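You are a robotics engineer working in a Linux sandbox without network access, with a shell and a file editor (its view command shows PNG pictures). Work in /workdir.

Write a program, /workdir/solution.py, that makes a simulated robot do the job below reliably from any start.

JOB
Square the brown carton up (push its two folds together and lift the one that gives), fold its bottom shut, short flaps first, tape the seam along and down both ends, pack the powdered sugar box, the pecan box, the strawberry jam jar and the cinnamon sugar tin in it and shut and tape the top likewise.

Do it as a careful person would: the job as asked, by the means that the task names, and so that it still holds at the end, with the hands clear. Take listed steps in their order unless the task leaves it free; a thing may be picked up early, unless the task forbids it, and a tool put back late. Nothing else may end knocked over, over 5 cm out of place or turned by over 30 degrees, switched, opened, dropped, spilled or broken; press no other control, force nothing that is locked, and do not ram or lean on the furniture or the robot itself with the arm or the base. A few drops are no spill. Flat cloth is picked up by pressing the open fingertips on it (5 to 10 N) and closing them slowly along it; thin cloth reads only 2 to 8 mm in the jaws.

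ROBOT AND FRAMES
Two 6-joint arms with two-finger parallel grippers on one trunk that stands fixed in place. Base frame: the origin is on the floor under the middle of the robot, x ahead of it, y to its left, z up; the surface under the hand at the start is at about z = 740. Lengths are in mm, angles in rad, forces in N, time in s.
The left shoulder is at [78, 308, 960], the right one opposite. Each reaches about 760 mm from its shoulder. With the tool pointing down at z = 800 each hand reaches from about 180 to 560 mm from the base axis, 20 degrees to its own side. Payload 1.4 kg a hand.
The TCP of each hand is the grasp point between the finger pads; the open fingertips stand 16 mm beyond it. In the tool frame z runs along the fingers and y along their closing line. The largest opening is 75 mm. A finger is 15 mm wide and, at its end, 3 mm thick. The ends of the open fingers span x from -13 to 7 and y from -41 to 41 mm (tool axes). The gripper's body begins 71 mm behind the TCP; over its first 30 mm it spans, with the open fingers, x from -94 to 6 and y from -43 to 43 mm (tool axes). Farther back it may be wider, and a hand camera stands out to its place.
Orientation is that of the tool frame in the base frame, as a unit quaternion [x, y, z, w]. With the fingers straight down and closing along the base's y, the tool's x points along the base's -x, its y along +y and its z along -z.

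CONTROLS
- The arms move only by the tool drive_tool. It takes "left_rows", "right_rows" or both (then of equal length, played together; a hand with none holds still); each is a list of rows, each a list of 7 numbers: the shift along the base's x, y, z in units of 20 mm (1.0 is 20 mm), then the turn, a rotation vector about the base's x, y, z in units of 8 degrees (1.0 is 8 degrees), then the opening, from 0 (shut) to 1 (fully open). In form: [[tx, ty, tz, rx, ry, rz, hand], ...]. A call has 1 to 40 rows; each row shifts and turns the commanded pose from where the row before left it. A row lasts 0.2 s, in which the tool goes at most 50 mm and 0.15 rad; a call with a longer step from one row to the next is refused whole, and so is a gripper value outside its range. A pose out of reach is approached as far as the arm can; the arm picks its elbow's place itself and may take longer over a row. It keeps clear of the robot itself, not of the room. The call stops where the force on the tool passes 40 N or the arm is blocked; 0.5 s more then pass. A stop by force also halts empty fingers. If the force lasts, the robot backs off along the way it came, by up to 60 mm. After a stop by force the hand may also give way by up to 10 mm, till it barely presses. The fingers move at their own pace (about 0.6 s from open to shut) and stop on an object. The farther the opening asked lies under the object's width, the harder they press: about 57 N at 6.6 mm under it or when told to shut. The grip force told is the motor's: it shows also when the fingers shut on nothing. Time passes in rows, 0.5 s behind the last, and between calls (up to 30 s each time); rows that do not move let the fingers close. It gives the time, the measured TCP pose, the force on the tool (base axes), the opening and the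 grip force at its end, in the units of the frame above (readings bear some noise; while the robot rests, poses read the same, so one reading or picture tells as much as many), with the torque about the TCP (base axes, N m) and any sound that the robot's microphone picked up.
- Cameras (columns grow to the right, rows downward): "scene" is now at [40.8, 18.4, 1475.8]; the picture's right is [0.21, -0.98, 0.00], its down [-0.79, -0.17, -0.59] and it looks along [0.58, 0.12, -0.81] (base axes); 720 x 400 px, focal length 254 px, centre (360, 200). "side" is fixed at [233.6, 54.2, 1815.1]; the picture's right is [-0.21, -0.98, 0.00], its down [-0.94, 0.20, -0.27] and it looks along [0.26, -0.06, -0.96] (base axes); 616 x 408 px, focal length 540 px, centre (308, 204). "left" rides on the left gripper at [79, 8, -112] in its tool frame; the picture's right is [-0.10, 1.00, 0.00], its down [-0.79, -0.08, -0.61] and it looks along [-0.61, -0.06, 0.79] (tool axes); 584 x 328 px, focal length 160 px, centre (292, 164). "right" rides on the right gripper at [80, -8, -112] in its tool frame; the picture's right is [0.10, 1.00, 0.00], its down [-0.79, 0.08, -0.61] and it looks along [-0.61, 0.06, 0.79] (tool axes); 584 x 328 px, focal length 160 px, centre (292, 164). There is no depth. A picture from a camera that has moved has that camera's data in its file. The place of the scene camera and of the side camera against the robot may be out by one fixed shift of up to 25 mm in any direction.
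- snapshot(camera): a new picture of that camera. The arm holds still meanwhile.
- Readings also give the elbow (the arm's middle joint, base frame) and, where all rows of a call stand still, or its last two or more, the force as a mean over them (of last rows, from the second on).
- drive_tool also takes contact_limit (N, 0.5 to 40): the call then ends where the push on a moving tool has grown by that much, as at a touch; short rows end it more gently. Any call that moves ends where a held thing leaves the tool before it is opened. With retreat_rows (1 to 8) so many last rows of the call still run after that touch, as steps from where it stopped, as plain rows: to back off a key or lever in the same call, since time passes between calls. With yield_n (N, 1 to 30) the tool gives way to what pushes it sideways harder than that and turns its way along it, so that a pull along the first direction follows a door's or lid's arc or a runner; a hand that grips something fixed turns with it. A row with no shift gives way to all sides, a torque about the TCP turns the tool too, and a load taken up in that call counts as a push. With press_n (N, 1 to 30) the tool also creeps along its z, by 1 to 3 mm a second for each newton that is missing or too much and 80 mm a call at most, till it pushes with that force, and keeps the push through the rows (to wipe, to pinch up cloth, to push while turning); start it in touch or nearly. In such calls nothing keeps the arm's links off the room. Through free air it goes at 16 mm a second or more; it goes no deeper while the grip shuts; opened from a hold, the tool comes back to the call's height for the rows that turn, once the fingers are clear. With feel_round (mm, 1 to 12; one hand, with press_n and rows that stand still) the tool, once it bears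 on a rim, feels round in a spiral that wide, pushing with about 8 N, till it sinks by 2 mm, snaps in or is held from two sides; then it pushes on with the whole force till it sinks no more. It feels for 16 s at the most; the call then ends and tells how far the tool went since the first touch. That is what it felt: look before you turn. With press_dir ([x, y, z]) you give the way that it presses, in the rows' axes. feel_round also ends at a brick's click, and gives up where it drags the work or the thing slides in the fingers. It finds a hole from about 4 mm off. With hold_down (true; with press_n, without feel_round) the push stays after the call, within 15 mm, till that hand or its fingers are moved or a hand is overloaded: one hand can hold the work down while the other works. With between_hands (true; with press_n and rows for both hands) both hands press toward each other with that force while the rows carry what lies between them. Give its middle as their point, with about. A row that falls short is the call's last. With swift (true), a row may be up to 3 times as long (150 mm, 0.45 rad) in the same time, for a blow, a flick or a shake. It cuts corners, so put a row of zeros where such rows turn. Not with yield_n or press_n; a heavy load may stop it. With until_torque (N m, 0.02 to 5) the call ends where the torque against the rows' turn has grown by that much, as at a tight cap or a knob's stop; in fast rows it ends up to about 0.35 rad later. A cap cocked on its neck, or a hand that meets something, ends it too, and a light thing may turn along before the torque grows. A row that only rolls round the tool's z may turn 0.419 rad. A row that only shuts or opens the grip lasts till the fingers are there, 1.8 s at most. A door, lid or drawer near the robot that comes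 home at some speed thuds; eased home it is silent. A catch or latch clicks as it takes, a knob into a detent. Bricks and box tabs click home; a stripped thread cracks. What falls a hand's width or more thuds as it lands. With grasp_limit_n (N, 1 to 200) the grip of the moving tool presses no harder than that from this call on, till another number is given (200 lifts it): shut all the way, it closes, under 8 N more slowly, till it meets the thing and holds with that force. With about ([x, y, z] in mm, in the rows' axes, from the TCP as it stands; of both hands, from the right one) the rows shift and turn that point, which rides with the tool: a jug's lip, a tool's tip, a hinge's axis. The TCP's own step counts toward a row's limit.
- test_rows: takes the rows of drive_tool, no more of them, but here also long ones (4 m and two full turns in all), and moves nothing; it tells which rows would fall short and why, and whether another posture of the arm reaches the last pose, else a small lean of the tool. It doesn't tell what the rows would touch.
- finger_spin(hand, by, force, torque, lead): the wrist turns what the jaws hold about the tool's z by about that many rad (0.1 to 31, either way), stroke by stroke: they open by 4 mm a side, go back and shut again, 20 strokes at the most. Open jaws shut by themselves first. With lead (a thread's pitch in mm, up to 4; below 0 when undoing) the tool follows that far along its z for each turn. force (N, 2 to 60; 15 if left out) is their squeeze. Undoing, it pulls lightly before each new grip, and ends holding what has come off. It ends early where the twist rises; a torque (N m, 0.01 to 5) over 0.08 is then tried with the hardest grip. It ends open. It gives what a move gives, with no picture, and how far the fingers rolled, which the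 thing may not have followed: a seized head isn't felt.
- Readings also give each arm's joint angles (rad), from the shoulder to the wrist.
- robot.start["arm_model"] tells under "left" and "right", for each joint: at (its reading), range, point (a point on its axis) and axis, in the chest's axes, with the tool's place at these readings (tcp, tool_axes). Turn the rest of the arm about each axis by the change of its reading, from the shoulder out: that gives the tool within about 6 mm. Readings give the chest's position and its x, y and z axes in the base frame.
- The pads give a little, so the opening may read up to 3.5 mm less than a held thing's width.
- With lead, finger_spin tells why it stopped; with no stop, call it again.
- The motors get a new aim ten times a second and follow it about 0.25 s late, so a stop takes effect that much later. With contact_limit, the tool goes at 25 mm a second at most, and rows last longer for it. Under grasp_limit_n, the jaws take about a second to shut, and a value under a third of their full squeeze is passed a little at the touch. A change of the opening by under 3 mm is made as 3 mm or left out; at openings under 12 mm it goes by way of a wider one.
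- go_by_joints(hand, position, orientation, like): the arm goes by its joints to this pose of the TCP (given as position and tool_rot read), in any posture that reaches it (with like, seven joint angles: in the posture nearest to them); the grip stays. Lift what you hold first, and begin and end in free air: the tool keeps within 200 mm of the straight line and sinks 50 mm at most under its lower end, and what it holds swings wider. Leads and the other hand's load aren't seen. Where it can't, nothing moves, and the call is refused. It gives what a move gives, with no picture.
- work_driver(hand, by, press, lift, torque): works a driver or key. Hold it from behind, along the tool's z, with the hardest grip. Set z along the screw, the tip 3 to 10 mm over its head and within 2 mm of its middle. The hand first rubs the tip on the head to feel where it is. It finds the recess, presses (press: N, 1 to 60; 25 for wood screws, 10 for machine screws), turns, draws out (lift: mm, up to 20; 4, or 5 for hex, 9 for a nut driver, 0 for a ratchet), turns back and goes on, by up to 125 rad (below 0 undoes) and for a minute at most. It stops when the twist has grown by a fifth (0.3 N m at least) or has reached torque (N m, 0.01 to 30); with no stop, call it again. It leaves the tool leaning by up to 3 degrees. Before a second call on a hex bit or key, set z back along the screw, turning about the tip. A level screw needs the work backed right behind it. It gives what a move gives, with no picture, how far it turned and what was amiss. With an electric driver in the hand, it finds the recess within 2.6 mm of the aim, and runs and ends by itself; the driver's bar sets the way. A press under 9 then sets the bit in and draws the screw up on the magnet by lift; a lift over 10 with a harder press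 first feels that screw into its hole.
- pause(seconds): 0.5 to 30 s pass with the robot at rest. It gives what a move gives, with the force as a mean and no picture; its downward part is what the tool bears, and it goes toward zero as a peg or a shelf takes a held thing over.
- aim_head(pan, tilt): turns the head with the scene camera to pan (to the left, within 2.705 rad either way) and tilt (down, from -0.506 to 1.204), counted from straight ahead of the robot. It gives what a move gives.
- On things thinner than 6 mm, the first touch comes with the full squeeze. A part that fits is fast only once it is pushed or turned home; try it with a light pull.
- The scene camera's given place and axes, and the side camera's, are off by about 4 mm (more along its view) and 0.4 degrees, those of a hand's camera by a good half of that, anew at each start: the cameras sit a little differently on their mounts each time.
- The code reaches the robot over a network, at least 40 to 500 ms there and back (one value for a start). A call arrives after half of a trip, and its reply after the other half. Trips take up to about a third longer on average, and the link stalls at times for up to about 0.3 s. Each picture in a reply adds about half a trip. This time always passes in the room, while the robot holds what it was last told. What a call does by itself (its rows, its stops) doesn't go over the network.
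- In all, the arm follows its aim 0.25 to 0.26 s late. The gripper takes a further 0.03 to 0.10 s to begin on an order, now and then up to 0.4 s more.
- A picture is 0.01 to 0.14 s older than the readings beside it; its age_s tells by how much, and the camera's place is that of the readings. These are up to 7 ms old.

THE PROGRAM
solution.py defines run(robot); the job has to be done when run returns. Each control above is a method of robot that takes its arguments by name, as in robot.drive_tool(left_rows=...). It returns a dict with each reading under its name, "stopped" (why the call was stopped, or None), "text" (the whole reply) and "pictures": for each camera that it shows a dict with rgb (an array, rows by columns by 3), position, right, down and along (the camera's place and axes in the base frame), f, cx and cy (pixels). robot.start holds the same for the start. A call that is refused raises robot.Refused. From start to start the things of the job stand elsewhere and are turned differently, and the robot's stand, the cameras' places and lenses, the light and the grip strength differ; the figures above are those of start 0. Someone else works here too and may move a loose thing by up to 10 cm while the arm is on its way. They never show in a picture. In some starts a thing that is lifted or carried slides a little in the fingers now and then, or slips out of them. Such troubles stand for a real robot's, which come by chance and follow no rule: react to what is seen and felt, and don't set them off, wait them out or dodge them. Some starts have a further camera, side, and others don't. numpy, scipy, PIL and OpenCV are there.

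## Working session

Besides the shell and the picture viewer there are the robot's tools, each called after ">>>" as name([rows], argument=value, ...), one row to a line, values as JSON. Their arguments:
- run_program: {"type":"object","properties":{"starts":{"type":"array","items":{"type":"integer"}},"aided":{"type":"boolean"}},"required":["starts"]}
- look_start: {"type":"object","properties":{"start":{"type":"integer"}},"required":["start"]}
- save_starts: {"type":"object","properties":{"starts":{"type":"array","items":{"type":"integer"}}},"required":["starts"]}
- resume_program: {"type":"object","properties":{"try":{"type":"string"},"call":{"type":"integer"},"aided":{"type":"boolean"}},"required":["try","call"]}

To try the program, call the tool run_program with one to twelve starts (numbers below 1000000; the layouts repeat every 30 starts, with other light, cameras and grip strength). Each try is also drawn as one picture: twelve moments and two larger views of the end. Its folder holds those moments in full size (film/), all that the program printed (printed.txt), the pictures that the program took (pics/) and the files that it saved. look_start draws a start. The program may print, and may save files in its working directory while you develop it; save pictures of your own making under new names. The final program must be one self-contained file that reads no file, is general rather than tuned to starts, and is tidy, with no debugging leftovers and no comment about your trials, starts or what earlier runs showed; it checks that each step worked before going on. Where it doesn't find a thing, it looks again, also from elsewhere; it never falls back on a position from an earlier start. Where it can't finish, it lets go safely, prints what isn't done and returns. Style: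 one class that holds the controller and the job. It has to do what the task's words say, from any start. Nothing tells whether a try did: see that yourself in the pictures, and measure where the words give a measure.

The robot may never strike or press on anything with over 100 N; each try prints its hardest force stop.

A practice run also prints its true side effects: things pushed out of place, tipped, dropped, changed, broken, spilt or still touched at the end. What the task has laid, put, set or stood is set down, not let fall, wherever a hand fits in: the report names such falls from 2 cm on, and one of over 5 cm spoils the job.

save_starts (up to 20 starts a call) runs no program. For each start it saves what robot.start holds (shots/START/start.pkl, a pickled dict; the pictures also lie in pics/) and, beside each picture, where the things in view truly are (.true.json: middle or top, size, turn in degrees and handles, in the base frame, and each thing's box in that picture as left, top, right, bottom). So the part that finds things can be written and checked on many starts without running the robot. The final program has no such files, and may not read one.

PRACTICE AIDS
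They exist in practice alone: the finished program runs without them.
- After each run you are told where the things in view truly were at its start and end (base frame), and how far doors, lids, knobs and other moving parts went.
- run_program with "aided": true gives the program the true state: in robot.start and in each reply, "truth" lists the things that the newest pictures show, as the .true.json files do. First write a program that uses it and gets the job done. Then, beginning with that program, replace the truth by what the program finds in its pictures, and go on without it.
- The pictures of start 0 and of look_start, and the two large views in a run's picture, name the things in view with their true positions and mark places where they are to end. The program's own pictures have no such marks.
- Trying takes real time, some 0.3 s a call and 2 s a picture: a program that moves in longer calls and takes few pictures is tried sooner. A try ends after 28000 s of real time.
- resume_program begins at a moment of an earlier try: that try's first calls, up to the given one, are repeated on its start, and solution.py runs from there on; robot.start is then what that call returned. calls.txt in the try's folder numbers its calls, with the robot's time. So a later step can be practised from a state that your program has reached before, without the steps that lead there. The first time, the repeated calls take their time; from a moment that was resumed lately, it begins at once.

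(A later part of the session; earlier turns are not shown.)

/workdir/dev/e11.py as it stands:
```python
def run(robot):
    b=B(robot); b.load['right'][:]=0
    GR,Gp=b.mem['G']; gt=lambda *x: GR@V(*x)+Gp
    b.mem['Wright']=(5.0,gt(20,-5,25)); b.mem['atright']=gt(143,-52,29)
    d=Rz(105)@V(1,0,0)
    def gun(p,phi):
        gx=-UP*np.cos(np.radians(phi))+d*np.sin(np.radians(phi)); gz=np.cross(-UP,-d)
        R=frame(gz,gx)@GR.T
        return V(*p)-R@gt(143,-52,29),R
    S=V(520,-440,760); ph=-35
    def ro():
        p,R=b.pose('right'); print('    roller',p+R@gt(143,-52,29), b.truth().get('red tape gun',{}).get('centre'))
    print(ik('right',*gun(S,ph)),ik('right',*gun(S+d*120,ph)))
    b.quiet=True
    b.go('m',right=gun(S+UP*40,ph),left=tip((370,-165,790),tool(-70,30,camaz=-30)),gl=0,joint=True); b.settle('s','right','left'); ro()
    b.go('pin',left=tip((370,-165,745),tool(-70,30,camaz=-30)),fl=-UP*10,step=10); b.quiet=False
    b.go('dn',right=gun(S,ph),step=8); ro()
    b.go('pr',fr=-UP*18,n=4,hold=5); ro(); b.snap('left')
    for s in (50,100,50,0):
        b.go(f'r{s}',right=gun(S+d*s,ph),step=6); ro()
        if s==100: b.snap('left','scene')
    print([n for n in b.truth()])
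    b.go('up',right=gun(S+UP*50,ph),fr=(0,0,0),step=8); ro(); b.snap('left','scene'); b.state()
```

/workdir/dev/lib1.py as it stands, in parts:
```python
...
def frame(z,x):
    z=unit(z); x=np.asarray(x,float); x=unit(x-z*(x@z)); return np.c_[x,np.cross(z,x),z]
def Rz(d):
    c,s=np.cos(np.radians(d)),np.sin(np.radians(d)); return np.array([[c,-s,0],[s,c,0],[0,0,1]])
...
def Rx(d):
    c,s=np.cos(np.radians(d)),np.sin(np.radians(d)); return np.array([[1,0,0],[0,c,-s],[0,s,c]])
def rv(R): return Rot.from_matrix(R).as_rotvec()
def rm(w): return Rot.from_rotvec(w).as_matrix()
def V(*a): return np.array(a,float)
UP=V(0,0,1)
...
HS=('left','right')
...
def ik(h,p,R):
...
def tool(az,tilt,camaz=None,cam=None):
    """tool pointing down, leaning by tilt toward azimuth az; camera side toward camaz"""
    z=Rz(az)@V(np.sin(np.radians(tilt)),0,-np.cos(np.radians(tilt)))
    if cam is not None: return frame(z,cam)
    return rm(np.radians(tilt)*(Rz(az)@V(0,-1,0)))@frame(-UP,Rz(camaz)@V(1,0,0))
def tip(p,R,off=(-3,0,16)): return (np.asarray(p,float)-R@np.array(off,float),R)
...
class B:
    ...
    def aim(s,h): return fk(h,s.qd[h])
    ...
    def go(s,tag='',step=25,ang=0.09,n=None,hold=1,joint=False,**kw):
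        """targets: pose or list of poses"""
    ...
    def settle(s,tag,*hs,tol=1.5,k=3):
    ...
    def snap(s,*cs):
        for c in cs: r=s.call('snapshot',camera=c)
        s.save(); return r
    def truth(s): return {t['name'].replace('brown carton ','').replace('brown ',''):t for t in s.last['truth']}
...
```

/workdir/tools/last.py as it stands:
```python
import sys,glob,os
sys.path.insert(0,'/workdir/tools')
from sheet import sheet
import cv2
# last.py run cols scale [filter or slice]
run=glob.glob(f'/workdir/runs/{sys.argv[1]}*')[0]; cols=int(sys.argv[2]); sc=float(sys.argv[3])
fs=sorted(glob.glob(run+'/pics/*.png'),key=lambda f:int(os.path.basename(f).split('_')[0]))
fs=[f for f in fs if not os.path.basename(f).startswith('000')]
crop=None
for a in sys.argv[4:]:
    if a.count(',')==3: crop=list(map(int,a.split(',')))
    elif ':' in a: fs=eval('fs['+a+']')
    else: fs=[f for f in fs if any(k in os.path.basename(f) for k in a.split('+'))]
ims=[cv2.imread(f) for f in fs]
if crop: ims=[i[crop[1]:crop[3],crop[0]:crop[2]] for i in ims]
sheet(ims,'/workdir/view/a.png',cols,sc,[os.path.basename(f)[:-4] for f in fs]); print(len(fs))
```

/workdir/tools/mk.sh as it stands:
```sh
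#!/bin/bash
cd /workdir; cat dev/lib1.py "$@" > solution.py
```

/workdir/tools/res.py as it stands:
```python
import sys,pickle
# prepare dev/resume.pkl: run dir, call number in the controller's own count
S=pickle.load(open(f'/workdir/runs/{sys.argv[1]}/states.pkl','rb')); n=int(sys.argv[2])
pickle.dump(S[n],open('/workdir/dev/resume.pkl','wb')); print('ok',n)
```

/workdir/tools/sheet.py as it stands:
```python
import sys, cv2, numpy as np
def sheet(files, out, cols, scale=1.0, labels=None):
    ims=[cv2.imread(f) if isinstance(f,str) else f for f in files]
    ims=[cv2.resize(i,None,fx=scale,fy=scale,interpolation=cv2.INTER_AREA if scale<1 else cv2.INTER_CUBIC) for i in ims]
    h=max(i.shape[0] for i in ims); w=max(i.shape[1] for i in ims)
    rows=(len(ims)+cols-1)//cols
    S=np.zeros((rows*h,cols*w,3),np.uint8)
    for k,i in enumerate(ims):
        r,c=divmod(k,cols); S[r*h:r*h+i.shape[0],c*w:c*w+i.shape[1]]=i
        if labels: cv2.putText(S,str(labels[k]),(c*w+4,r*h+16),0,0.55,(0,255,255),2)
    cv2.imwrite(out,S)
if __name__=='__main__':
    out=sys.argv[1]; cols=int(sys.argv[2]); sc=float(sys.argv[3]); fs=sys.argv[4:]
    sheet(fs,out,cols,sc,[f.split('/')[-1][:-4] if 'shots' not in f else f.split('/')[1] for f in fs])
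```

View /workdir/view/a.png

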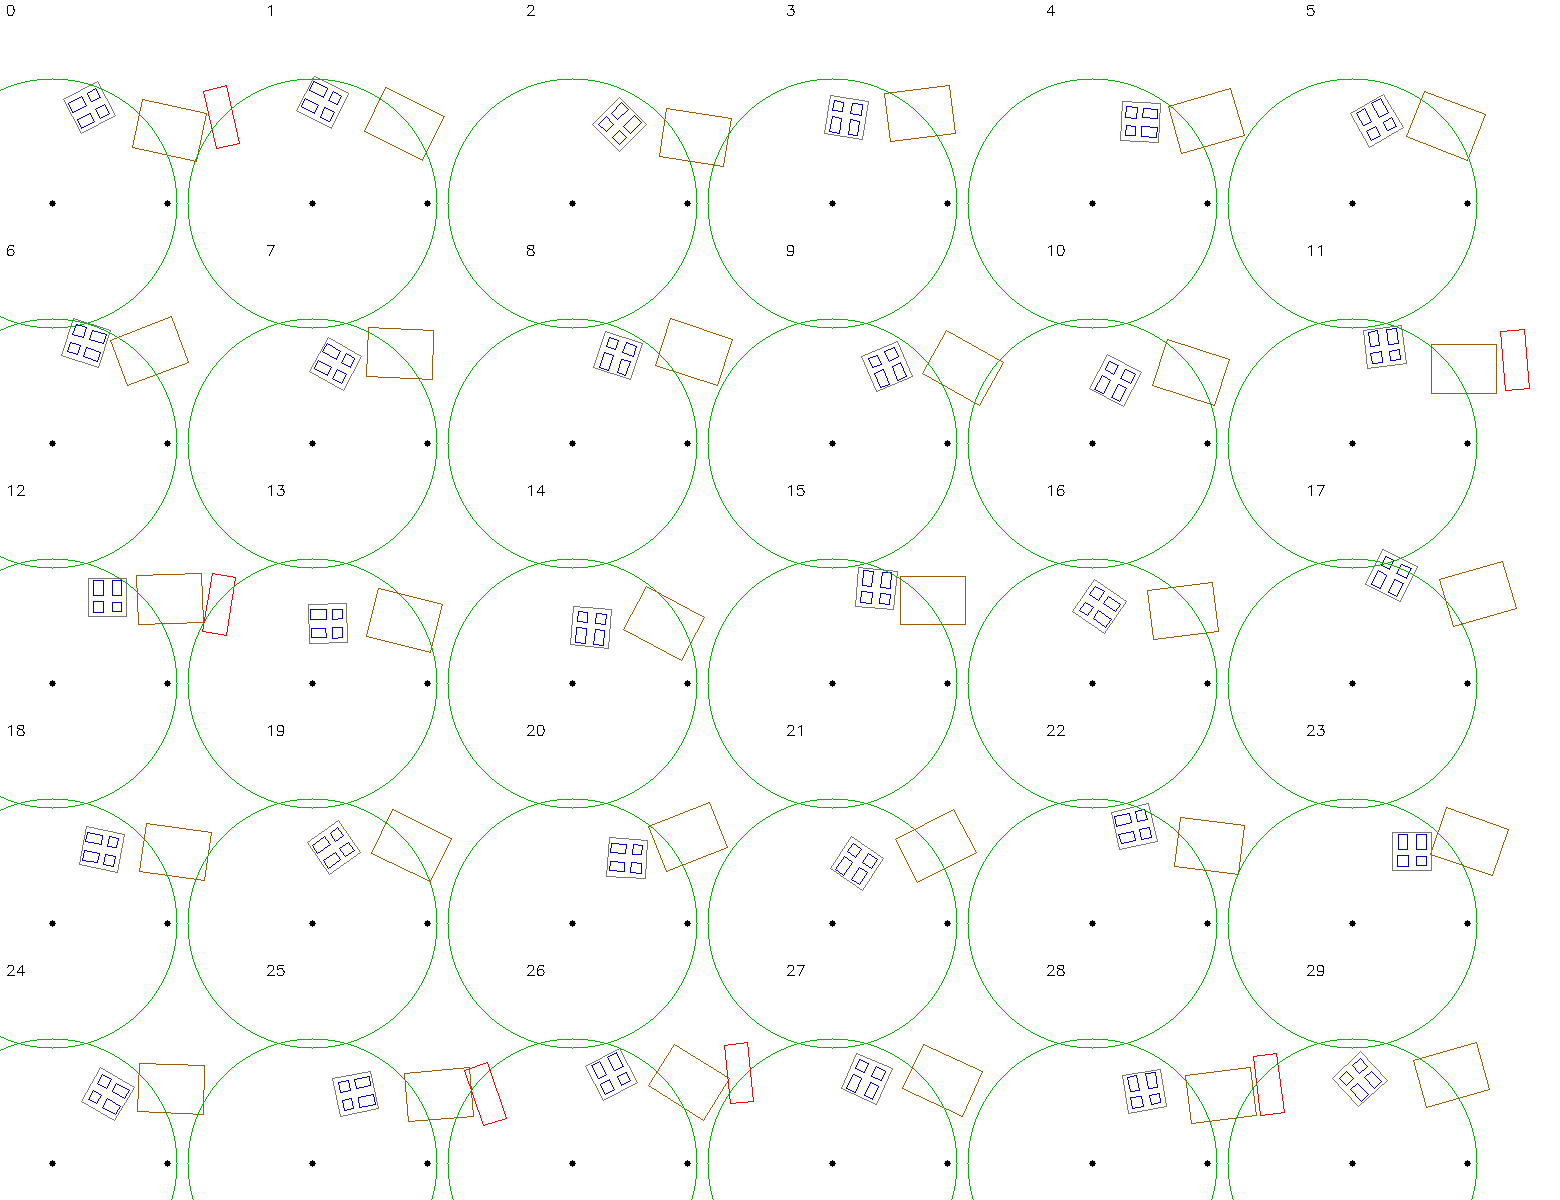

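```bash
cd /workdir; python3 - <<'E'
s=open('dev/e11.py').read()
s=s.replace("tip((370,-165,790),tool(-70,30,camaz=-30))","tip((520,-190,790),tool(-45,40,camaz=200))").replace("tip((370,-165,745),tool(-70,30,camaz=-30))","tip((520,-190,745),tool(-45,40,camaz=200))")
s=s.replace("fr=-UP*18","fr=-UP*10").replace("S=V(520,-440,760)","S=V(490,-445,756)").replace("for s in (50,100,50,0):","for s in (40,80,120):").replace("s==100","s==120").replace("gun(S+UP*50,ph)","gun(S+d*130+UP*70,ph)")
open('dev/e11.py','w').write(s)
E
tools/mk.sh dev/e11.py; python3 tools/res.py 026_start0 16
```

```text
ok 16
```

>>> resume_program(try="runs/026_start0", call=16, aided=true)

```text
start 0: the program ran to its end; ended at 62 s after 16 calls; force stops 0; side effects: brunch carton left is still touched; gc gun is still touched; picture: runs/032_start0/film.png
truly, at the start (base frame, mm): brown carton middle [454.0, -240.0, 742.0], turned -102.0 degrees; powdered sugar box middle [575.0, 171.0, 762.0], turned -152.0 degrees; brown carton inside top [405.0, -230.0, 813.0], turned -102.0 degrees; pecan box middle [491.0, 125.0, 760.0], turned -152.0 degrees; strawberry jam jar middle [622.0, 85.0, 766.0], turned -152.0 degrees; cinnamon sugar tin middle [538.0, 39.0, 764.0], turned -152.0 degrees; brown carton front bottom flap middle [364.0, -221.0, 742.0], turned to 0.0 degrees (shut 90.0, open 0.0); brown carton left bottom flap middle [374.0, -193.0, 748.0], turned to 0.0 degrees (shut 90.0, open 0.0); brown carton back bottom flap middle [335.0, -358.0, 751.0], turned to 0.0 degrees (shut 90.0, open 0.0); brown carton left wall middle [460.0, -211.0, 748.0], turned to 2.0 degrees (shut 90.0, open 0.0); brown carton back wall middle [424.0, -377.0, 751.0], turned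 to 178.0 degrees (shut 90.0, open 0.0); brown carton left top flap middle [545.0, -229.0, 748.0], turned to 0.0 degrees (shut 90.0, open 0.0); brown carton front top flap middle [543.0, -260.0, 742.0], turned to 0.0 degrees (shut 90.0, open 0.0); yellow napkin middle [486.0, 499.0, 764.0], its own corners [[453.0, 529.0, 741.0], [474.0, 381.0, 745.0], [515.0, 525.0, 799.0], [494.0, 623.0, 729.0]], 22% lying open; brown carton back top flap middle [514.0, -396.0, 751.0], turned to 0.0 degrees (shut 90.0, open 0.0); red tape gun middle [509.0, -581.0, 769.0], turned 13.0 degrees
truly, at the end (base frame, mm): brown carton middle [453.0, -232.0, 742.0], turned -103.0 degrees; powdered sugar box middle [575.0, 171.0, 762.0], turned -152.0 degrees; brown carton inside top [404.0, -220.0, 814.0], turned -103.0 degrees; pecan box middle [491.0, 125.0, 760.0], turned -152.0 degrees; strawberry jam jar middle [622.0, 85.0, 766.0], turned -152.0 degrees; cinnamon sugar tin middle [538.0, 39.0, 764.0], turned -152.0 degrees; brown carton left wall middle [460.0, -202.0, 748.0], turned to 2.0 degrees (shut 90.0, open 0.0); brown carton left top flap middle [545.0, -222.0, 748.0], turned to 0.0 degrees (shut 90.0, open 0.0); red tape gun middle [443.0, -279.0, 964.0], turned -78.0 degrees; brown carton left bottom flap middle [374.0, -183.0, 748.0], turned to 0.0 degrees (shut 90.0, open 0.0); brown carton front bottom flap middle [364.0, -211.0, 742.0], turned to 0.0 degrees (shut 90.0, open 0.0); brown carton back wall middle [421.0, -368.0, 751.0], turned to 178.0 degrees (shut 90.0, open 0.0); brown carton back top flap middle [510.0, -389.0, 750.0], turned to 0.4 degrees (shut 90.0, open 0.0); brown carton back bottom flap middle [332.0, -347.0, 751.0], turned to 0.0 degrees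 (shut 90.0, open 0.0); toppings tray middle [556.0, 106.0, 746.0], turned -152.0 degrees; carton leaflet middle [807.0, -213.0, 873.0], turned -90.0 degrees
truly, parts that move: brown carton front bottom flap turns from 90 (shut) to 0 (open) degrees: 0 at the start, 0 to 0 on the way, 0 at the end; brown carton left bottom flap turns from 90 (shut) to 0 (open) degrees: 0 at the start, 0 to 0 on the way, 0 at the end; brown carton back bottom flap turns from 90 (shut) to 0 (open) degrees: 0 at the start, 0 to 0 on the way, 0 at the end; brown carton left wall turns from 90 (shut) to 0 (open) degrees: 2 at the start, 2 to 2 on the way, 2 at the end; brown carton back wall turns from 90 (shut) to 0 (open) degrees: 178 at the start, 178 to 178 on the way, 178 at the end; brown carton left top flap turns from 90 (shut) to 0 (open) degrees: 0 at the start, 0 to 0 on the way, 0 at the end; brown carton front top flap turns from 90 (shut) to 0 (open) degrees: 0 at the start, 0 to 0 on the way, 0 at the end; brown carton back top flap turns from 90 (shut) to 0 (open) degrees: 0 at the start, 0 to 0.5 on the way, 0.4 at the end
(array([-17.1,  12.1, 158.2, -80.3,  32.1, -35. ]), np.float64(7.653849631627423)) (array([ 11.6,   6.2, 166.8, -83. ,   3.4, -35. ]), np.float64(1.1928441618621832))
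    roller [ 489.7 -445.8  794.9] [479.0, -404.0, 940.0]
#22 dn r t49 p [ 466.4 -356.3  957.2] e [ 0.6 -1.6  6.6] dq [-0.2 -0.7 -0.2 -0.2  0.1 -0.1] F [1.1 1.4 3.5] w 21.8 
    roller [ 494.1 -448.   763.8] [481.0, -404.0, 908.0]
#23 pr r t52 p [ 465.2 -356.1  952.1] e [-0.6 -1.4  1.4] dq [-0.2 -0.   0.2 -0.6 -0.   0.1] F [1.8 0.4 8.5] w 21.8 
    roller [ 490.4 -446.7  757.8] [480.0, -404.0, 908.0]
#25 r40 r t54 p [ 454.4 -319.6  952.5] e [-1.  -3.6  1.9] dq [-0.6  0.1  0.3 -1.1 -0.1 -0.2] F [ 4.  -3.2  2.5] w 21.8 
    roller [ 480.  -411.3  758.8] [469.0, -371.0, 908.0]
#26 r80 r t56 p [ 446.  -280.4  952.6] e [ 0.9 -3.   2. ] dq [-0.3  0.5 -0.  -1.3 -0.3 -0.2] F [ 4.3 -2.8  1. ] w 21.8 
    roller [ 471.9 -371.6  758.7] [461.0, -333.0, 908.0]
#27 r120 r t59 p [ 440.1 -241.   953.5] e [ 5.4 -2.2  2.9] dq [-0.7  0.3 -1.1  0.4  0.4 -0. ] F [ 4.8 -1.4 -0.8] w 21.8 
    roller [ 465.5 -331.   758.9] [455.0, -293.0, 908.0]
['carton', 'powdered sugar box', 'inside', 'pecan box', 'strawberry jam jar', 'cinnamon sugar tin', 'left wall', 'left top flap', 'red tape gun', 'left bottom flap', 'front bottom flap', 'back wall', 'back top flap', 'back bottom flap', 'toppings tray', 'carton leaflet']
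#30 up r t62 p [ 431.4 -228.6 1016.5] e [-0.7  0.5 -4.1] dq [-0.4  0.3  0.4 -0.3  0.9  1.2] F [  1.2  -2.1 -11. ] w 21.8 
    roller [ 454.  -315.1  820. ] [444.0, -279.0, 965.0]
   ~  C ([453.0, -232.0, 742.0], -103.0, 0) I [404.0, -220.0, 814.0] bB=0 fB=0 lB=0 bT=0.4 lT=0 bw=178 lw=2
```

```bash
cd /workdir; python3 tools/last.py 032 2 0.8 2:
```

```text
4
```

View /workdir/view/a.png

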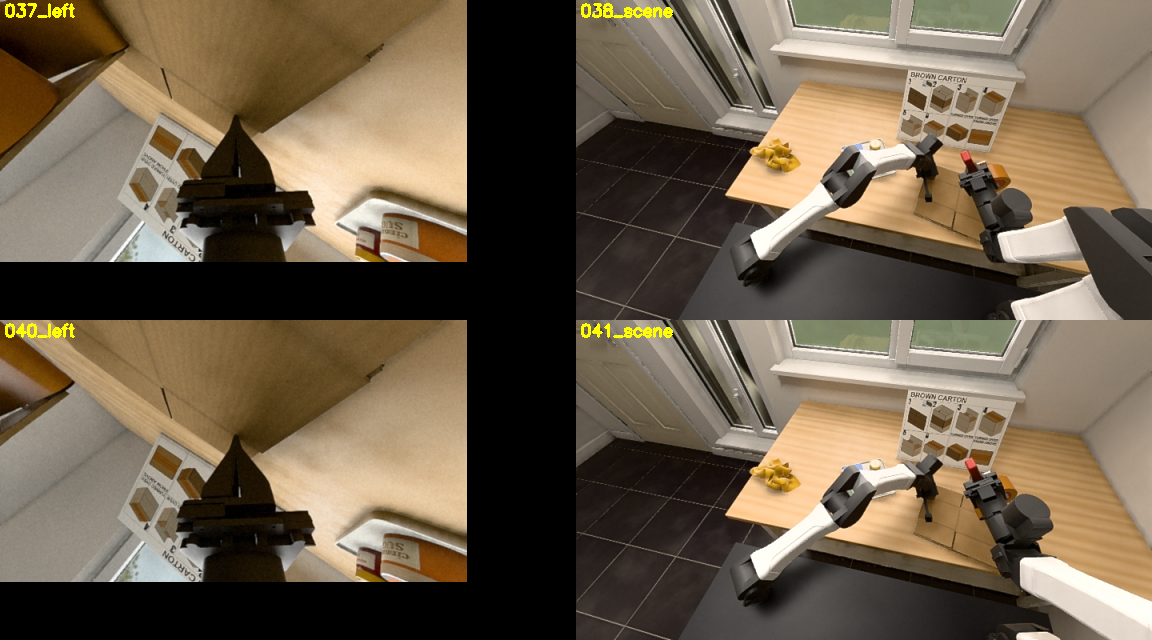

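```bash
cd /workdir
cat dev/e6.py; cut -c1-220 runs/021_start0/printed.txt | tail -22; cut -c1-220 runs/023_start0/printed.txt | tail -24
```

```text
def run(robot):
    b=B(robot); T=b.truth(); c=T['carton']
    O=V(*c['centre'][:2],740); Y=c['yaw']; C=Rz(Y); ex=C[:,0]
    P=lambda x,y,z: O+C@V(x,y,z)
    RL=tool(-78,44,camaz=192); RR=tool(Y+180,-3,camaz=Y-90)
    y=0
    b.quiet=True
    b.go('up',left=tip(P(-114,y,120),RL),right=tip(P(256,y,120),RR),gl=0,gr=0,joint=True)
    b.go('dn',left=tip(P(-114,y,25),RL),right=tip(P(256,y,25),RR))
    b.settle('s','left','right')
    b.go('dn',left=tip(P(-114,y,-3),RL),right=tip(P(256,y,-6),RR),step=6)
    zl,zr=b.tipz('left'),b.tipz('right'); print('z',zl,zr)
    b.go('up',right=tip(P(256,y,zr+2),RR),step=6,fl=-UP*5)
    b.quiet=False
    b.go('in',right=tip(P(222,y,zr+2),RR),step=4); b.state()
    b.snap('right','left')
    p0=b.pose('right')[0]
    for f in (6,12,18,24,30,35):
        b.go(f'f{f}',fl=ex*f*0.8-UP*5,fr=-ex*f,n=4); b.state()
        if np.linalg.norm(b.pose('right')[0]-p0)>30 or b.last['stopped']: break
    b.snap('right','left')
    for z in (6,12,20):
        b.go(f'z{z}',right=tip(P(222,y,zr+2+z),RR),step=4); b.state()
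   ~  C ([460.0, -208.0, 742.0], -104.0, 0) I [412.0, -195.0, 814.0] bB=0 fB=0.1 lB=0 rB=-0 bT=-0 fT=0.7 lT=-0.1 bw=138.3 lw=41.7 rw=41.7
   ~  C ([459.0, -208.0, 742.0], -104.0, 0) I [411.0, -196.0, 814.0] bB=0 fB=0.1 lB=0 rB=-0 bT=-0 fT=0.7 lT=-0.1 bw=150 lw=30 rw=30
#41 a r t70 p [ 381.4 -462.3  779.8] e [-7.5 -1.  -2. ] dq [ 0.2  0.3  0.5  0.6 -1.9  0.3] F [-3.3  2.5  1.1] w 0.0 
   ~  C ([459.0, -208.0, 742.0], -104.0, 0) I [411.0, -196.0, 813.0] bB=0 fB=0.1 lB=0 rB=-0 bT=-0 fT=0.7 lT=-0.1 bw=151.8 lw=28.2 rw=28.2
   ~  C ([459.0, -208.0, 742.0], -104.0, 0) I [411.0, -196.0, 813.0] bB=0 fB=0.1 lB=0 rB=-0 bT=-0 fT=0.7 lT=-0.1 bw=151.8 lw=28.2 rw=28.2
#43 a r t97 p [ 429.1 -297.5  883.4] e [-5.9 -8.2  2. ] dq [-0.2 -0.2  0.2  1.3 -2.5  0.1] F [-11.1  -3.   -1.8] w 0.0 
   ~  C ([458.0, -210.0, 754.0], -98.0, 6) I [409.0, -195.0, 824.0] bB=0 fB=0.1 lB=0 rB=-0 bT=-0 fT=0.7 lT=-0 bw=86.6 lw=93.4 rw=93.4
   ~  C ([459.0, -210.0, 754.0], -98.0, 6) I [410.0, -196.0, 824.0] bB=0 fB=0.1 lB=0 rB=-0 bT=-0 fT=0.7 lT=-0 bw=85.7 lw=94.3 rw=94.3
#45 a r t134 p [ 387.2 -462.3  797.7] e [-2.4 -3.5  1.7] dq [ 0.1  0.1 -0.3  0.6 -1.9  0.7] F [-6.6  2.7  1.4] w 0.0 
   ~  C ([455.0, -208.0, 742.0], -101.0, 0) I [406.0, -198.0, 813.0] bB=0 fB=0.2 lB=0 rB=-0 bT=-0 fT=0.7 lT=-0 bw=144.5 lw=35.5 rw=35.5
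   ~  C ([455.0, -209.0, 743.0], -100.0, 1) I None bB=0 fB=0.2 lB=0 rB=-0 bT=-0 lT=-0 rT=0.2 bw=94.7 lw=85.3 rw=85.3
   ~  C ([438.0, -200.0, 743.0], -111.0, 1) I None bB=0 fB=0.7 lB=0 rB=-0 bT=-0 lT=-0 rT=0.2 bw=89 lw=91 rw=91
#50 pr r t146 p [ 430.1 -320.1  866.8] e [-3.4 -1.9 -6.1] dq [-0.3  0.9  0.1  0.3 -0.2  0.4] F [-8.1 -2.6  5.6] w 0.0 
   ~  C ([437.0, -199.0, 743.0], -111.0, 1) I None bB=0 fB=0.7 lB=0 rB=-0 bT=-0 fT=0.7 lT=-0 rT=0.2 bw=80.9 lw=99.1 rw=99.1
#51 l l t151 p [382.8 202.2 957.5] e [ 2.9  2.2 -2.5] dq [ 0.2  0.6 -0.3 -0.2  0.6 -0.3] F [ 4.7 -2.   1.7] w 0.0 
   ~  C ([434.0, -199.0, 742.0], -110.0, 0) I None bB=0 fB=0.7 lB=0 rB=-0 bT=-0 fT=0.7 lT=-0 rT=0.2 bw=79.7 lw=100.3 rw=100.3
#52 a110 r t153 p [ 432.3 -287.4  856. ] e [ -6.7   2.4 -10.1] dq [-0.1  1.2  0.5  0.2  1.2  0.3] F [-7.9 -2.8  3. ] w 0.0 
   ~  C ([437.0, -152.0, 742.0], -106.0, 0) I None bB=0 fB=0.7 lB=0 rB=-0 bT=-0 fT=0.7 lT=-0 rT=0.2 bw=84.2 lw=95.8 rw=95.8
#53 a125 r t155 p [ 441.9 -254.1  840. ] e [-3.5  3.2 -9.5] dq [-0.1  1.1  0.3 -0.4  1.4  0.4] F [-7.9 -2.7  3.5] w 0.0 
   ~  C ([438.0, -149.0, 742.0], -106.0, 0) I None bB=0 fB=0.7 lB=0 rB=-0 bT=-0 fT=0.7 lT=-0 rT=0.2 bw=67.4 lw=112.6 rw=112.6
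#54 a140 r t157 p [ 446.6 -226.5  814. ] e [ -4.1   3.6 -10.8] dq [-0.1  1.1  0.6 -0.8  1.8  0.3] F [-6.2 -2.3  3.3] w 0.0 
   ~  C ([438.0, -148.0, 742.0], -106.0, 0) I None bB=0 fB=0.7 lB=0 rB=-0 bT=-0 fT=0.7 lT=-0 rT=0.2 bw=51.1 lw=128.9 rw=128.9
#57 back r t164 p [ 417.7 -355.1  858.9] e [ -7.4   6.6 -12.6] dq [0.3 1.6 0.6 0.4 1.4 0.4] F [ 8.8  0.5 -0.9] w 0.0 
   ~  C ([439.0, -147.0, 742.0], -106.0, 0) I [391.0, -134.0, 813.0] bB=0 fB=0.7 lB=0 rB=-0 bT=-0 rT=0.2 bw=103.1 rw=76.9
#58 back r t169 p [ 404.6 -452.3  832.2] e [-1.9  4.9 -1.1] dq [ 0.2  0.3 -0.5  1.3  1.1  0.6] F [0.1 1.3 3. ] w 0.0 
   ~  C ([439.0, -147.0, 742.0], -106.0, 0) I [391.0, -134.0, 813.0] bB=0 lB=0 rB=-0 bT=-0 rT=0.2 bw=103.1 lw=76.9 rw=76.9
```

```bash
cd /workdir; cat > dev/tru.py <<'E'
from scipy.optimize import least_squares
def sd(a): return np.sin(np.radians(a))
def cd(a): return np.cos(np.radians(a))
def AZ(a): return V(cd(a),sd(a),0)
def azof(v): return np.degrees(np.arctan2(v[1],v[0]))
def carton(b,snap=('scene',),show=True):
    """true pose: origin = front wall centre, R columns X,Y,Z; theta"""
    if snap: b.snap(*snap)
    T=b.truth(); th=b.mem.get('th',2.)
    for k,f in (('left wall',lambda v:v),('right wall',lambda v:v),('back wall',lambda v:180-v)):
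        if k in T: th=f(T[k]['now']); break
    u=V(cd(th),0,sd(th)); n=V(-sd(th),0,cd(th))
    W={'front':V(0,0,0),'left':V(-100,0,1.9)+70*u+1.9*n,'right':V(100,0,1.9)+70*u-1.9*n,'back':V(0,0,3.8)+140*u}
    M=[];Q=[]
    if 'carton' in T and T['carton']['size'][2]<10: M.append(V(0,0,0)); Q.append(T['carton']['centre'])
    for w,c in W.items():
        if w+' wall' in T: M.append(c); Q.append(T[w+' wall']['centre'])
        for e,s in(('bottom',-1),('top',1)):
            t=T.get(f'{w} {e} flap')
            if t: M.append(c+V(0,s*(55.6 if w in('front','back') else 51.8),0)); Q.append(t['pivot'])
    M=np.array(M);Q=np.array(Q,float)
    R=Rot.align_vectors(Q-Q.mean(0),M-M.mean(0))[0].as_matrix(); O=Q.mean(0)-R@M.mean(0)
    b.mem['th']=th; c=O+R@(V(0,0,1.9)+70*u)
    fl=' '.join(f"{n[0]}{n.split()[1][0].upper()}={t['now']:.0f}" for n,t in sorted(T.items(),key=lambda x:x[0].split()[1:]+[x[0]]) if 'flap' in n and abs(t['now'])>1.5)
    if show: print(f"   ~#{b.n} th {th:.0f} c",c,f"Xaz {azof(R[:,0]):.0f} up",(R[2]*100).round(),fl,f'res{np.abs(M@R.T+O-Q).max():.0f}',[k for k in T if 'tape' in k and 'gun' not in k] or '')
    return O,R,th,c
def margin(h,poses): return min(ik(h,*x)[1] for x in poses)
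E
cat > dev/e12.py <<'E'
def run(robot):
    b=B(robot); b.quiet=True
    O,C,th,c=carton(b); O[2]=740; ex,ey=C[:,0],C[:,1]; C=Rz(azof(ex)); ex,ey=C[:,0],C[:,1]
    P=lambda x,y,z: O+C@V(x,y,z)
    def vc(th,out=0):
        tau=min(50,90-th/2); z=-ex*sd(tau)-UP*cd(tau); R=frame(z,-ey)
        corner=P(100,0,3.8)+140*(ex*cd(th)+UP*sd(th))+V(0,0,3.8)+ex*3.8*np.tan(np.radians(90-th/2))*0.5
        return tip(corner+z*(min(25,20/np.tan(np.radians(th/2)))-out),R)
    print([round(ik('right',*vc(t))[1]) for t in (35,60,90,120,145)])
    b.go('off',right=(b.aim('right')[0]+ex*40+UP*40,None),fr=(0,0,0))
    b.go('pre',right=vc(th,50),gr=40/75,joint=True); b.settle('s','right')
    b.go('in',right=vc(th),step=8); carton(b,('right',))
    b.go('a',right=[vc(t) for t in (45,55,65)],step=8,fr=-ex*3); carton(b)
    b.go('a',right=[vc(t) for t in (75,88)],step=8,fr=-ex*3-UP*4); carton(b)
    b.go('a',fr=-ex*3-UP*10,n=4); carton(b,('right','scene'))
    b.go('l',left=[(b.aim('left')[0]-ex*25+UP*50,None),(V(350,150,900),None)],fl=(0,0,0)); carton(b)
    for a in (105,120,135,145):
        b.go('a',right=vc(a),step=8,fr=-ex*2-UP*10); carton(b)
    b.snap('right')
    b.go('a',right=[vc(a) for a in (130,115,100)],step=8,fr=-UP*3); carton(b)
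    b.go('a',right=[vc(90,10),vc(85,50)],step=8,fr=(0,0,0)); carton(b)
E
tools/mk.sh dev/tru.py dev/e12.py; python3 tools/res.py 021_start0 45
```

```text
ok 45
```

>>> resume_program(try="runs/021_start0", call=45, aided=true)

```text
start 0: the program ran to its end; ended at 172 s after 30 calls; force stops 0; side effects: none; picture: runs/033_start0/film.png
truly, at the start (base frame, mm): brown carton middle [454.0, -240.0, 742.0], turned -102.0 degrees; powdered sugar box middle [575.0, 171.0, 762.0], turned -152.0 degrees; brown carton inside top [405.0, -230.0, 813.0], turned -102.0 degrees; pecan box middle [491.0, 125.0, 760.0], turned -152.0 degrees; strawberry jam jar middle [622.0, 85.0, 766.0], turned -152.0 degrees; cinnamon sugar tin middle [538.0, 39.0, 764.0], turned -152.0 degrees; brown carton front bottom flap middle [364.0, -221.0, 742.0], turned to 0.0 degrees (shut 90.0, open 0.0); brown carton left bottom flap middle [374.0, -193.0, 748.0], turned to 0.0 degrees (shut 90.0, open 0.0); brown carton back bottom flap middle [335.0, -358.0, 751.0], turned to 0.0 degrees (shut 90.0, open 0.0); brown carton left wall middle [460.0, -211.0, 748.0], turned to 2.0 degrees (shut 90.0, open 0.0); brown carton back wall middle [424.0, -377.0, 751.0], turned to 178.0 degrees (shut 90.0, open 0.0); brown carton left top flap middle [545.0, -229.0, 748.0], turned to 0.0 degrees (shut 90.0, open 0.0); brown carton front top flap middle [543.0, -260.0, 742.0], turned to 0.0 degrees (shut 90.0, open 0.0); yellow napkin middle [486.0, 499.0, 764.0], its own corners [[453.0, 529.0, 741.0], [474.0, 381.0, 745.0], [515.0, 525.0, 799.0], [494.0, 623.0, 729.0]], 22% lying open; brown carton back top flap middle [514.0, -396.0, 751.0], turned to 0.0 degrees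 (shut 90.0, open 0.0); red tape gun middle [509.0, -581.0, 769.0], turned 13.0 degrees
truly, at the end (base frame, mm): brown carton middle [452.0, -231.0, 742.0], turned -101.0 degrees; powdered sugar box middle [575.0, 171.0, 762.0], turned -152.0 degrees; pecan box middle [491.0, 125.0, 760.0], turned -152.0 degrees; strawberry jam jar middle [622.0, 85.0, 766.0], turned -152.0 degrees; cinnamon sugar tin middle [538.0, 39.0, 764.0], turned -152.0 degrees; brown carton right wall middle [432.0, -333.0, 814.0], turned to 88.8 degrees (shut 90.0, open 0.0); brown carton back wall middle [451.0, -234.0, 885.0], turned to 91.2 degrees (shut 90.0, open 0.0); brown carton right bottom flap middle [346.0, -316.0, 813.0], turned to -0.0 degrees (shut 90.0, open 0.0); brown carton right top flap middle [517.0, -349.0, 813.0], turned to 0.2 degrees (shut 90.0, open 0.0); brown carton back bottom flap middle [361.0, -216.0, 885.0], turned to 0.0 degrees (shut 90.0, open 0.0); brown carton back top flap middle [541.0, -252.0, 885.0], turned to -0.0 degrees (shut 90.0, open 0.0); brown carton front bottom flap middle [362.0, -214.0, 742.0], turned to 0.1 degrees (shut 90.0, open 0.0); brown carton left wall middle [471.0, -133.0, 814.0], turned to 88.8 degrees (shut 90.0, open 0.0); brown carton left bottom flap middle [385.0, -116.0, 814.0], turned to 0.0 degrees (shut 90.0, open 0.0); toppings tray middle [556.0, 106.0, 746.0], turned -152.0 degrees; brown carton left top flap middle [557.0, -150.0, 814.0], turned to -0.0 degrees (shut 90.0, open 0.0)
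truly, parts that move: brown carton front bottom flap turns from 90 (shut) to 0 (open) degrees: 0 at the start, 0 to 0.2 on the way, 0.1 at the end; brown carton left bottom flap turns from 90 (shut) to 0 (open) degrees: 0 at the start, 0 to 0 on the way, 0 at the end; brown carton back bottom flap turns from 90 (shut) to 0 (open) degrees: 0 at the start, 0 to 0 on the way, 0 at the end; brown carton left wall turns from 90 (shut) to 0 (open) degrees: 2 at the start, 2 to 135 on the way, 88.8 at the end; brown carton back wall turns from 90 (shut) to 0 (open) degrees: 178 at the start, 45 to 178 on the way, 91.2 at the end; brown carton left top flap turns from 90 (shut) to 0 (open) degrees: 0 at the start, 0 to 0 on the way, -0 at the end; brown carton front top flap turns from 90 (shut) to 0 (open) degrees: 0 at the start, 0 to 0 on the way, 0 at the end; brown carton back top flap turns from 90 (shut) to 0 (open) degrees: 0 at the start, 0 to 0 on the way, -0 at the end
   ~#46 th 36 c [ 444.  -263.9  784.5] Xaz -101 up [  0.  -0. 100.]  res1 
[10, 14, 26, 36, 39]
   !! unreachable pre right [ 403.3 -454.   855.3] [-38.5  61.6  55.6  91.5  42.9 -38.8] -3.4552536128171027
   ~#53 th 36 c [ 444.1 -263.9  784.5] Xaz -101 up [  0.   0. 100.]  res1 
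   ~#55 th 64 c [ 450.  -236.9  808.4] Xaz -102 up [  1.  -0. 100.]  res1 
   ~#57 th 92 c [ 455.4 -206.8  814.3] Xaz -102 up [ -1.  -0. 100.]  res1 
   ~#60 th 92 c [ 455.4 -206.6  814.3] Xaz -102 up [ -1.   0. 100.]  res1 
   ~#62 th 92 c [ 455.2 -206.3  813.6] Xaz -102 up [ -0.  -0. 100.]  res1 
#63 a r t159 p [ 433.7 -265.   879.3] e [ 0.6 -0.3 -0.1] dq [0. 0. 0. 0. 0. 0.] F [0.  0.2 1.9] w 40.3 stopped in row 6 (right hand): the held thing left the tool; the commanded pose is now the measured one
   ~#64 th 109 c [ 459.3 -186.   809.8] Xaz -102 up [  0.  -0. 100.]  res1 
   ~#66 th 125 c [ 463.  -168.5  801. ] Xaz -102 up [  0.   0. 100.]  res1 
   ~#68 th 135 c [ 464.9 -159.5  792.9] Xaz -102 up [ -0.  -0. 100.]  res1 
   ~#70 th 135 c [ 472.2 -145.   793. ] Xaz -102 up [ -0.  -0. 100.]  res1 
   ~#73 th 111 c [ 455.8 -207.   809. ] Xaz -102 up [  0.  -0. 100.]  res1 
   ~#75 th 89 c [ 451.3 -232.8  813.5] Xaz -101 up [ -0.   0. 100.]  res1
```

```bash
cd /workdir
cat >> dev/tru.py <<'E'
HAND=np.array([(x,y*s,z) for s in(1,-1) for x,y,z in [(-3,41,16),(6,43,-71),(-94,43,-71),(-94,43,-101),(95,15,-110),(95,15,-135),(-10,35,-166),(-78,35,-166),(-44,45,-200)]],float)
def turn_path(c0,R0,c1,R1,n=6):
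    w=rv(R1@R0.T); out=[]
    for u in np.linspace(0,1,n+1):
        R=rm(w*u)@R0; c=c0+(c1-c0)*u
        c[2]=740+np.abs(R[2])@V(104,127,74)+8; out.append((c,R))
    return [(c0,R0)]+out+[(c1,R1)]
def squeeze_grip(h,path,show=True):
    c0,R0=path[0]; X=R0[:,0]*np.sign(-R0[1,0]); s=1 if h=='left' else -1; fw=np.cross(UP,X); best=[]
    for al in (30,37,44):
        for be in range(-10,100,10):
            r=fw*cd(be)-UP*sd(be); z=s*X*cd(al)+r*sd(al)
            for cs in (1,-1):
                p,R=tip(c0-s*X*104,frame(z,cs*r))
                loc=(R0.T@(p-c0),R0.T@R); P=[(c+Rc@loc[0],Rc@loc[1]) for c,Rc in path]
                zm=min((p+HAND[2:9].tolist()@R.T)[:,2].min() for p,R in P); zm=min(zm,min((p+HAND[11:]@R.T)[:,2].min() for p,R in P))
                best.append((min(margin(h,P),(zm-790)/2),al,be,cs,margin(h,P),zm,loc))
    best.sort(key=lambda x:-x[0])
    if show: print('   grip',h,[np.round(x[1:6]).tolist() for x in best[:3]])
    return best[0][-1]
E
cat > /tmp/t.py <<'E'
exec(open('dev/lib1.py').read()+open('dev/tru.py').read())
for c,az in (((451,-233),-101),((450,-240),-90),((420,-240),-70),((430,-240),-55),((450,-120),-90),((450,-120),-70)):
    R0=Rz(az); R1=R0@Rx(-90); print(c,az,R1[:,1])
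    path=turn_path(V(*c,814),R0,V(*c,867),R1)
    for h in HS: squeeze_grip(h,path)
E
python3 /tmp/t.py
```

```text
(451, -233) -101 [ 0. -0. -1.]
   grip left [[30.0, 10.0, 1.0, 10.0, 793.0], [44.0, 10.0, -1.0, -1.0, 771.0], [30.0, 0.0, 1.0, 1.0, 769.0]]
   grip right [[44.0, 20.0, 1.0, -5.0, 806.0], [37.0, 20.0, 1.0, -7.0, 799.0], [44.0, 20.0, -1.0, -0.0, 772.0]]
(450, -240) -90 [ 0.  0. -1.]
   grip left [[37.0, 20.0, 1.0, 19.0, 799.0], [44.0, 10.0, 1.0, 11.0, 794.0], [37.0, 10.0, 1.0, 8.0, 793.0]]
   grip right [[44.0, 10.0, -1.0, -7.0, 771.0], [37.0, 0.0, -1.0, -6.0, 769.0], [44.0, 0.0, -1.0, -11.0, 769.0]]
(420, -240) -70 [ 0.  0. -1.]
   grip left [[44.0, 70.0, 1.0, 16.0, 825.0], [44.0, 60.0, 1.0, 24.0, 821.0], [44.0, 50.0, 1.0, 31.0, 817.0]]
   grip right [[44.0, 10.0, -1.0, -35.0, 771.0], [37.0, 10.0, -1.0, -39.0, 768.0], [44.0, 20.0, -1.0, -42.0, 772.0]]
(430, -240) -55 [ 0.  0. -1.]
   grip left [[44.0, 80.0, 1.0, 27.0, 828.0], [44.0, 70.0, 1.0, 31.0, 825.0], [44.0, 90.0, 1.0, 18.0, 822.0]]
   grip right [[44.0, 0.0, 1.0, -55.0, 769.0], [44.0, 10.0, 1.0, -58.0, 794.0], [37.0, 0.0, 1.0, -61.0, 769.0]]
(450, -120) -90 [ 0.  0. -1.]
   grip left [[44.0, 20.0, 1.0, 6.0, 806.0], [37.0, 30.0, 1.0, 17.0, 800.0], [44.0, 30.0, 1.0, 4.0, 810.0]]
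   grip right [[44.0, 20.0, 1.0, -3.0, 806.0], [37.0, 20.0, 1.0, -4.0, 799.0], [30.0, 20.0, 1.0, -6.0, 792.0]]
(450, -120) -70 [ 0.  0. -1.]
   grip left [[44.0, 60.0, 1.0, 18.0, 821.0], [44.0, 50.0, 1.0, 25.0, 817.0], [44.0, 70.0, 1.0, 12.0, 825.0]]
   grip right [[44.0, 0.0, -1.0, -10.0, 769.0], [44.0, 0.0, 1.0, -19.0, 769.0], [37.0, 0.0, -1.0, -21.0, 769.0]]
```

```bash
cd /workdir; cat >> dev/tru.py <<'E'
SHUT=np.array([(x,y*s,z) for s in(1,-1) for x,y,z in [(6,25,-40),(-50,25,-40),(6,65,-75),(-94,65,-75),(-94,43,-101),(95,15,-110),(95,15,-135),(-10,35,-166),(-78,35,-166),(-44,45,-200)]],float)
def pivot_poses(h,path,show=True):
    s=1 if h=='left' else -1; best=[]
    for az in range(30,111,10):
        for tilt in (40,50,60):
            for roll in range(0,360,30):
                R=tool(az,tilt,camaz=az+roll); P=[];cl=99;zm=1e9
                for c,Rc in path:
                    X=Rc[:,0]*np.sign(-Rc[1,0]); w=c-s*X*104; p,_=tip(w,R); P.append((p,R))
                    Q=p+SHUT@R.T; cl=min(cl,((Q-w)@(-s*X)).min()); zm=min(zm,Q[:,2].min())
                best.append((min(margin(h,P),(zm-790)/2,cl-8),az,tilt,roll,margin(h,P),zm,cl,P))
    best.sort(key=lambda x:-x[0])
    if show: print('   pivot',h,[np.round(x[1:7]).tolist() for x in best[:3]])
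    return best[0][-1]
def flip(b,c0,R0,c1,R1,F=6):
    path=turn_path(c0,R0,c1,R1); loc=squeeze_grip('left',path); PR=pivot_poses('right',path)
    PL=[(c+R@loc[0],R@loc[1]) for c,R in path]; XS=[R[:,0]*np.sign(-R[1,0]) for c,R in path]; X=XS[0]
    off=lambda x,d: (x[0]+d,x[1])
    b.go('over',left=off(PL[0],-X*40+UP*60),right=off(PR[0],X*40+UP*60),gl=1,gr=0,joint=True)
    b.go('dn',left=off(PL[0],-X*20),right=off(PR[0],X*20)); b.settle('s','left','right')
    b.go('in',left=PL[0],right=PR[0],step=5)
    b.go('sq',fl=X*F,fr=-X*F,n=4); carton(b)
    for i in range(1,len(path)):
        b.go('t',left=PL[i],right=PR[i],fl=XS[i]*F,fr=-XS[i]*F,step=10,ang=0.06,hold=0)
        if i in(1,3,5,7,8): carton(b)
    X=XS[-1]
    b.go('rel',left=off(PL[-1],-X*25),right=off(PR[-1],X*25),fl=(0,0,0),fr=(0,0,0),step=5); carton(b)
    b.go('away',left=off(PL[-1],-X*60+UP*40),right=off(PR[-1],X*60+UP*40))
E
cat > dev/e13.py <<'E'
def run(robot):
    b=B(robot); b.quiet=True
    O,C,th,c=carton(b)
    flip(b,c,Rz(azof(C[:,0])),V(440,-240,867),Rz(-70)@Rx(-90))
    carton(b)
E
tools/mk.sh dev/tru.py dev/e13.py; python3 tools/res.py 033_start0 75
```

```text
ok 75
```

>>> resume_program(try="runs/033_start0", call=75, aided=true)

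```text
start 0: the program ran to its end; ended at 204 s after 26 calls; force stops 0; side effects: brunch carton back top is still touched; picture: runs/034_start0/film.png
truly, at the start (base frame, mm): brown carton middle [454.0, -240.0, 742.0], turned -102.0 degrees; powdered sugar box middle [575.0, 171.0, 762.0], turned -152.0 degrees; brown carton inside top [405.0, -230.0, 813.0], turned -102.0 degrees; pecan box middle [491.0, 125.0, 760.0], turned -152.0 degrees; strawberry jam jar middle [622.0, 85.0, 766.0], turned -152.0 degrees; cinnamon sugar tin middle [538.0, 39.0, 764.0], turned -152.0 degrees; brown carton front bottom flap middle [364.0, -221.0, 742.0], turned to 0.0 degrees (shut 90.0, open 0.0); brown carton left bottom flap middle [374.0, -193.0, 748.0], turned to 0.0 degrees (shut 90.0, open 0.0); brown carton back bottom flap middle [335.0, -358.0, 751.0], turned to 0.0 degrees (shut 90.0, open 0.0); brown carton left wall middle [460.0, -211.0, 748.0], turned to 2.0 degrees (shut 90.0, open 0.0); brown carton back wall middle [424.0, -377.0, 751.0], turned to 178.0 degrees (shut 90.0, open 0.0); brown carton left top flap middle [545.0, -229.0, 748.0], turned to 0.0 degrees (shut 90.0, open 0.0); brown carton front top flap middle [543.0, -260.0, 742.0], turned to 0.0 degrees (shut 90.0, open 0.0); yellow napkin middle [486.0, 499.0, 764.0], its own corners [[453.0, 529.0, 741.0], [474.0, 381.0, 745.0], [515.0, 525.0, 799.0], [494.0, 623.0, 729.0]], 22% lying open; brown carton back top flap middle [514.0, -396.0, 751.0], turned to 0.0 degrees (shut 90.0, open 0.0); red tape gun middle [509.0, -581.0, 769.0], turned 13.0 degrees
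truly, at the end (base frame, mm): brown carton middle [350.0, -81.0, 742.0], turned -68.0 degrees; powdered sugar box middle [575.0, 171.0, 762.0], turned -152.0 degrees; brown carton inside top [304.0, -100.0, 813.0], turned -68.0 degrees; pecan box middle [491.0, 125.0, 760.0], turned -152.0 degrees; strawberry jam jar middle [622.0, 85.0, 766.0], turned -152.0 degrees; cinnamon sugar tin middle [538.0, 39.0, 764.0], turned -152.0 degrees; brown carton back wall middle [377.0, -148.0, 865.0], turned to 121.2 degrees (shut 90.0, open 0.0); brown carton back top flap middle [462.0, -113.0, 864.0], turned to 1.6 degrees (shut 90.0, open 0.0); brown carton left wall middle [325.0, -20.0, 805.0], turned to 58.8 degrees (shut 90.0, open 0.0); brown carton left top flap middle [406.0, 13.0, 805.0], turned to -0.1 degrees (shut 90.0, open 0.0); brown carton back bottom flap middle [293.0, -182.0, 865.0], turned to 0.1 degrees (shut 90.0, open 0.0); brown carton right wall middle [402.0, -208.0, 803.0], turned to 58.8 degrees (shut 90.0, open 0.0); brown carton right top flap middle [483.0, -175.0, 803.0], turned to 0.2 degrees (shut 90.0, open 0.0); brown carton left bottom flap middle [244.0, -53.0, 805.0], turned to 0.0 degrees (shut 90.0, open 0.0); red tape gun middle [509.0, -581.0, 769.0], turned 13.0 degrees; brown carton right bottom flap middle [321.0, -241.0, 802.0], turned to -0.0 degrees (shut 90.0, open 0.0)
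truly, parts that move: brown carton front bottom flap turns from 90 (shut) to 0 (open) degrees: 0 at the start, 0 to 0.2 on the way, 0.1 at the end; brown carton left bottom flap turns from 90 (shut) to 0 (open) degrees: 0 at the start, 0 to 0 on the way, 0 at the end; brown carton back bottom flap turns from 90 (shut) to 0 (open) degrees: 0 at the start, 0 to 0.1 on the way, 0.1 at the end; brown carton left wall turns from 90 (shut) to 0 (open) degrees: 2 at the start, 2 to 135 on the way, 58.8 at the end; brown carton back wall turns from 90 (shut) to 0 (open) degrees: 178 at the start, 45 to 178 on the way, 121.2 at the end; brown carton left top flap turns from 90 (shut) to 0 (open) degrees: 0 at the start, -0.1 to 0 on the way, -0.1 at the end; brown carton front top flap turns from 90 (shut) to 0 (open) degrees: 0 at the start, 0 to 0 on the way, 0 at the end; brown carton back top flap turns from 90 (shut) to 0 (open) degrees: 0 at the start, 0 to 1.6 on the way, 1.6 at the end
   ~#76 th 89 c [ 451.4 -232.8  813.6] Xaz -101 up [ -0.   0. 100.]  res1 
   grip left [[44.0, 70.0, 1.0, 16.0, 824.0], [44.0, 60.0, 1.0, 23.0, 821.0], [44.0, 50.0, 1.0, 30.0, 817.0]]
   pivot right [[70.0, 60.0, 120.0, 14.0, 806.0, 15.0], [70.0, 60.0, 90.0, 14.0, 803.0, 15.0], [80.0, 50.0, 0.0, 8.0, 802.0, 20.0]]
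   ~#84 th 69 c [ 448.  -229.7  811.5] Xaz -96 up [  2.  -0. 100.]  res1 
   ~#86 th 65 c [ 449.3 -230.6  815. ] Xaz -95 up [  7.   0. 100.]  res1 
   ~#89 th 74 c [ 415.9 -198.   811.1] Xaz -75 up [ -0.  -0. 100.]  res1 
   ~#92 th 74 c [ 415.9 -198.   811.1] Xaz -75 up [ -0.  -0. 100.]  res1 
   ~#95 th 56 c [ 395.1 -180.8  802. ] Xaz -72 up [  0.  -0. 100.] bT=2 res1 
   ~#97 th 56 c [ 395.5 -181.1  801.8] Xaz -72 up [ -0.  -0. 100.] bT=2 res1 
   ~#99 th 38 c [ 373.9 -136.6  786.7] Xaz -69 up [  0.  -0. 100.] bT=2 res0 
   !! unreachable away right [ 488.7 -406.9  913.7] [-30.3  62.9  39.4  94.9  58.4 -50. ] -6.913961937008054
   ~#101 th 59 c [ 363.5 -114.4  803.6] Xaz -68 up [ -0.   0. 100.] bT=2 res1
```

```bash
cd /workdir; python3 tools/last.py 034 3 1.3 2:8 280,130,600,340
```

```text
6
```

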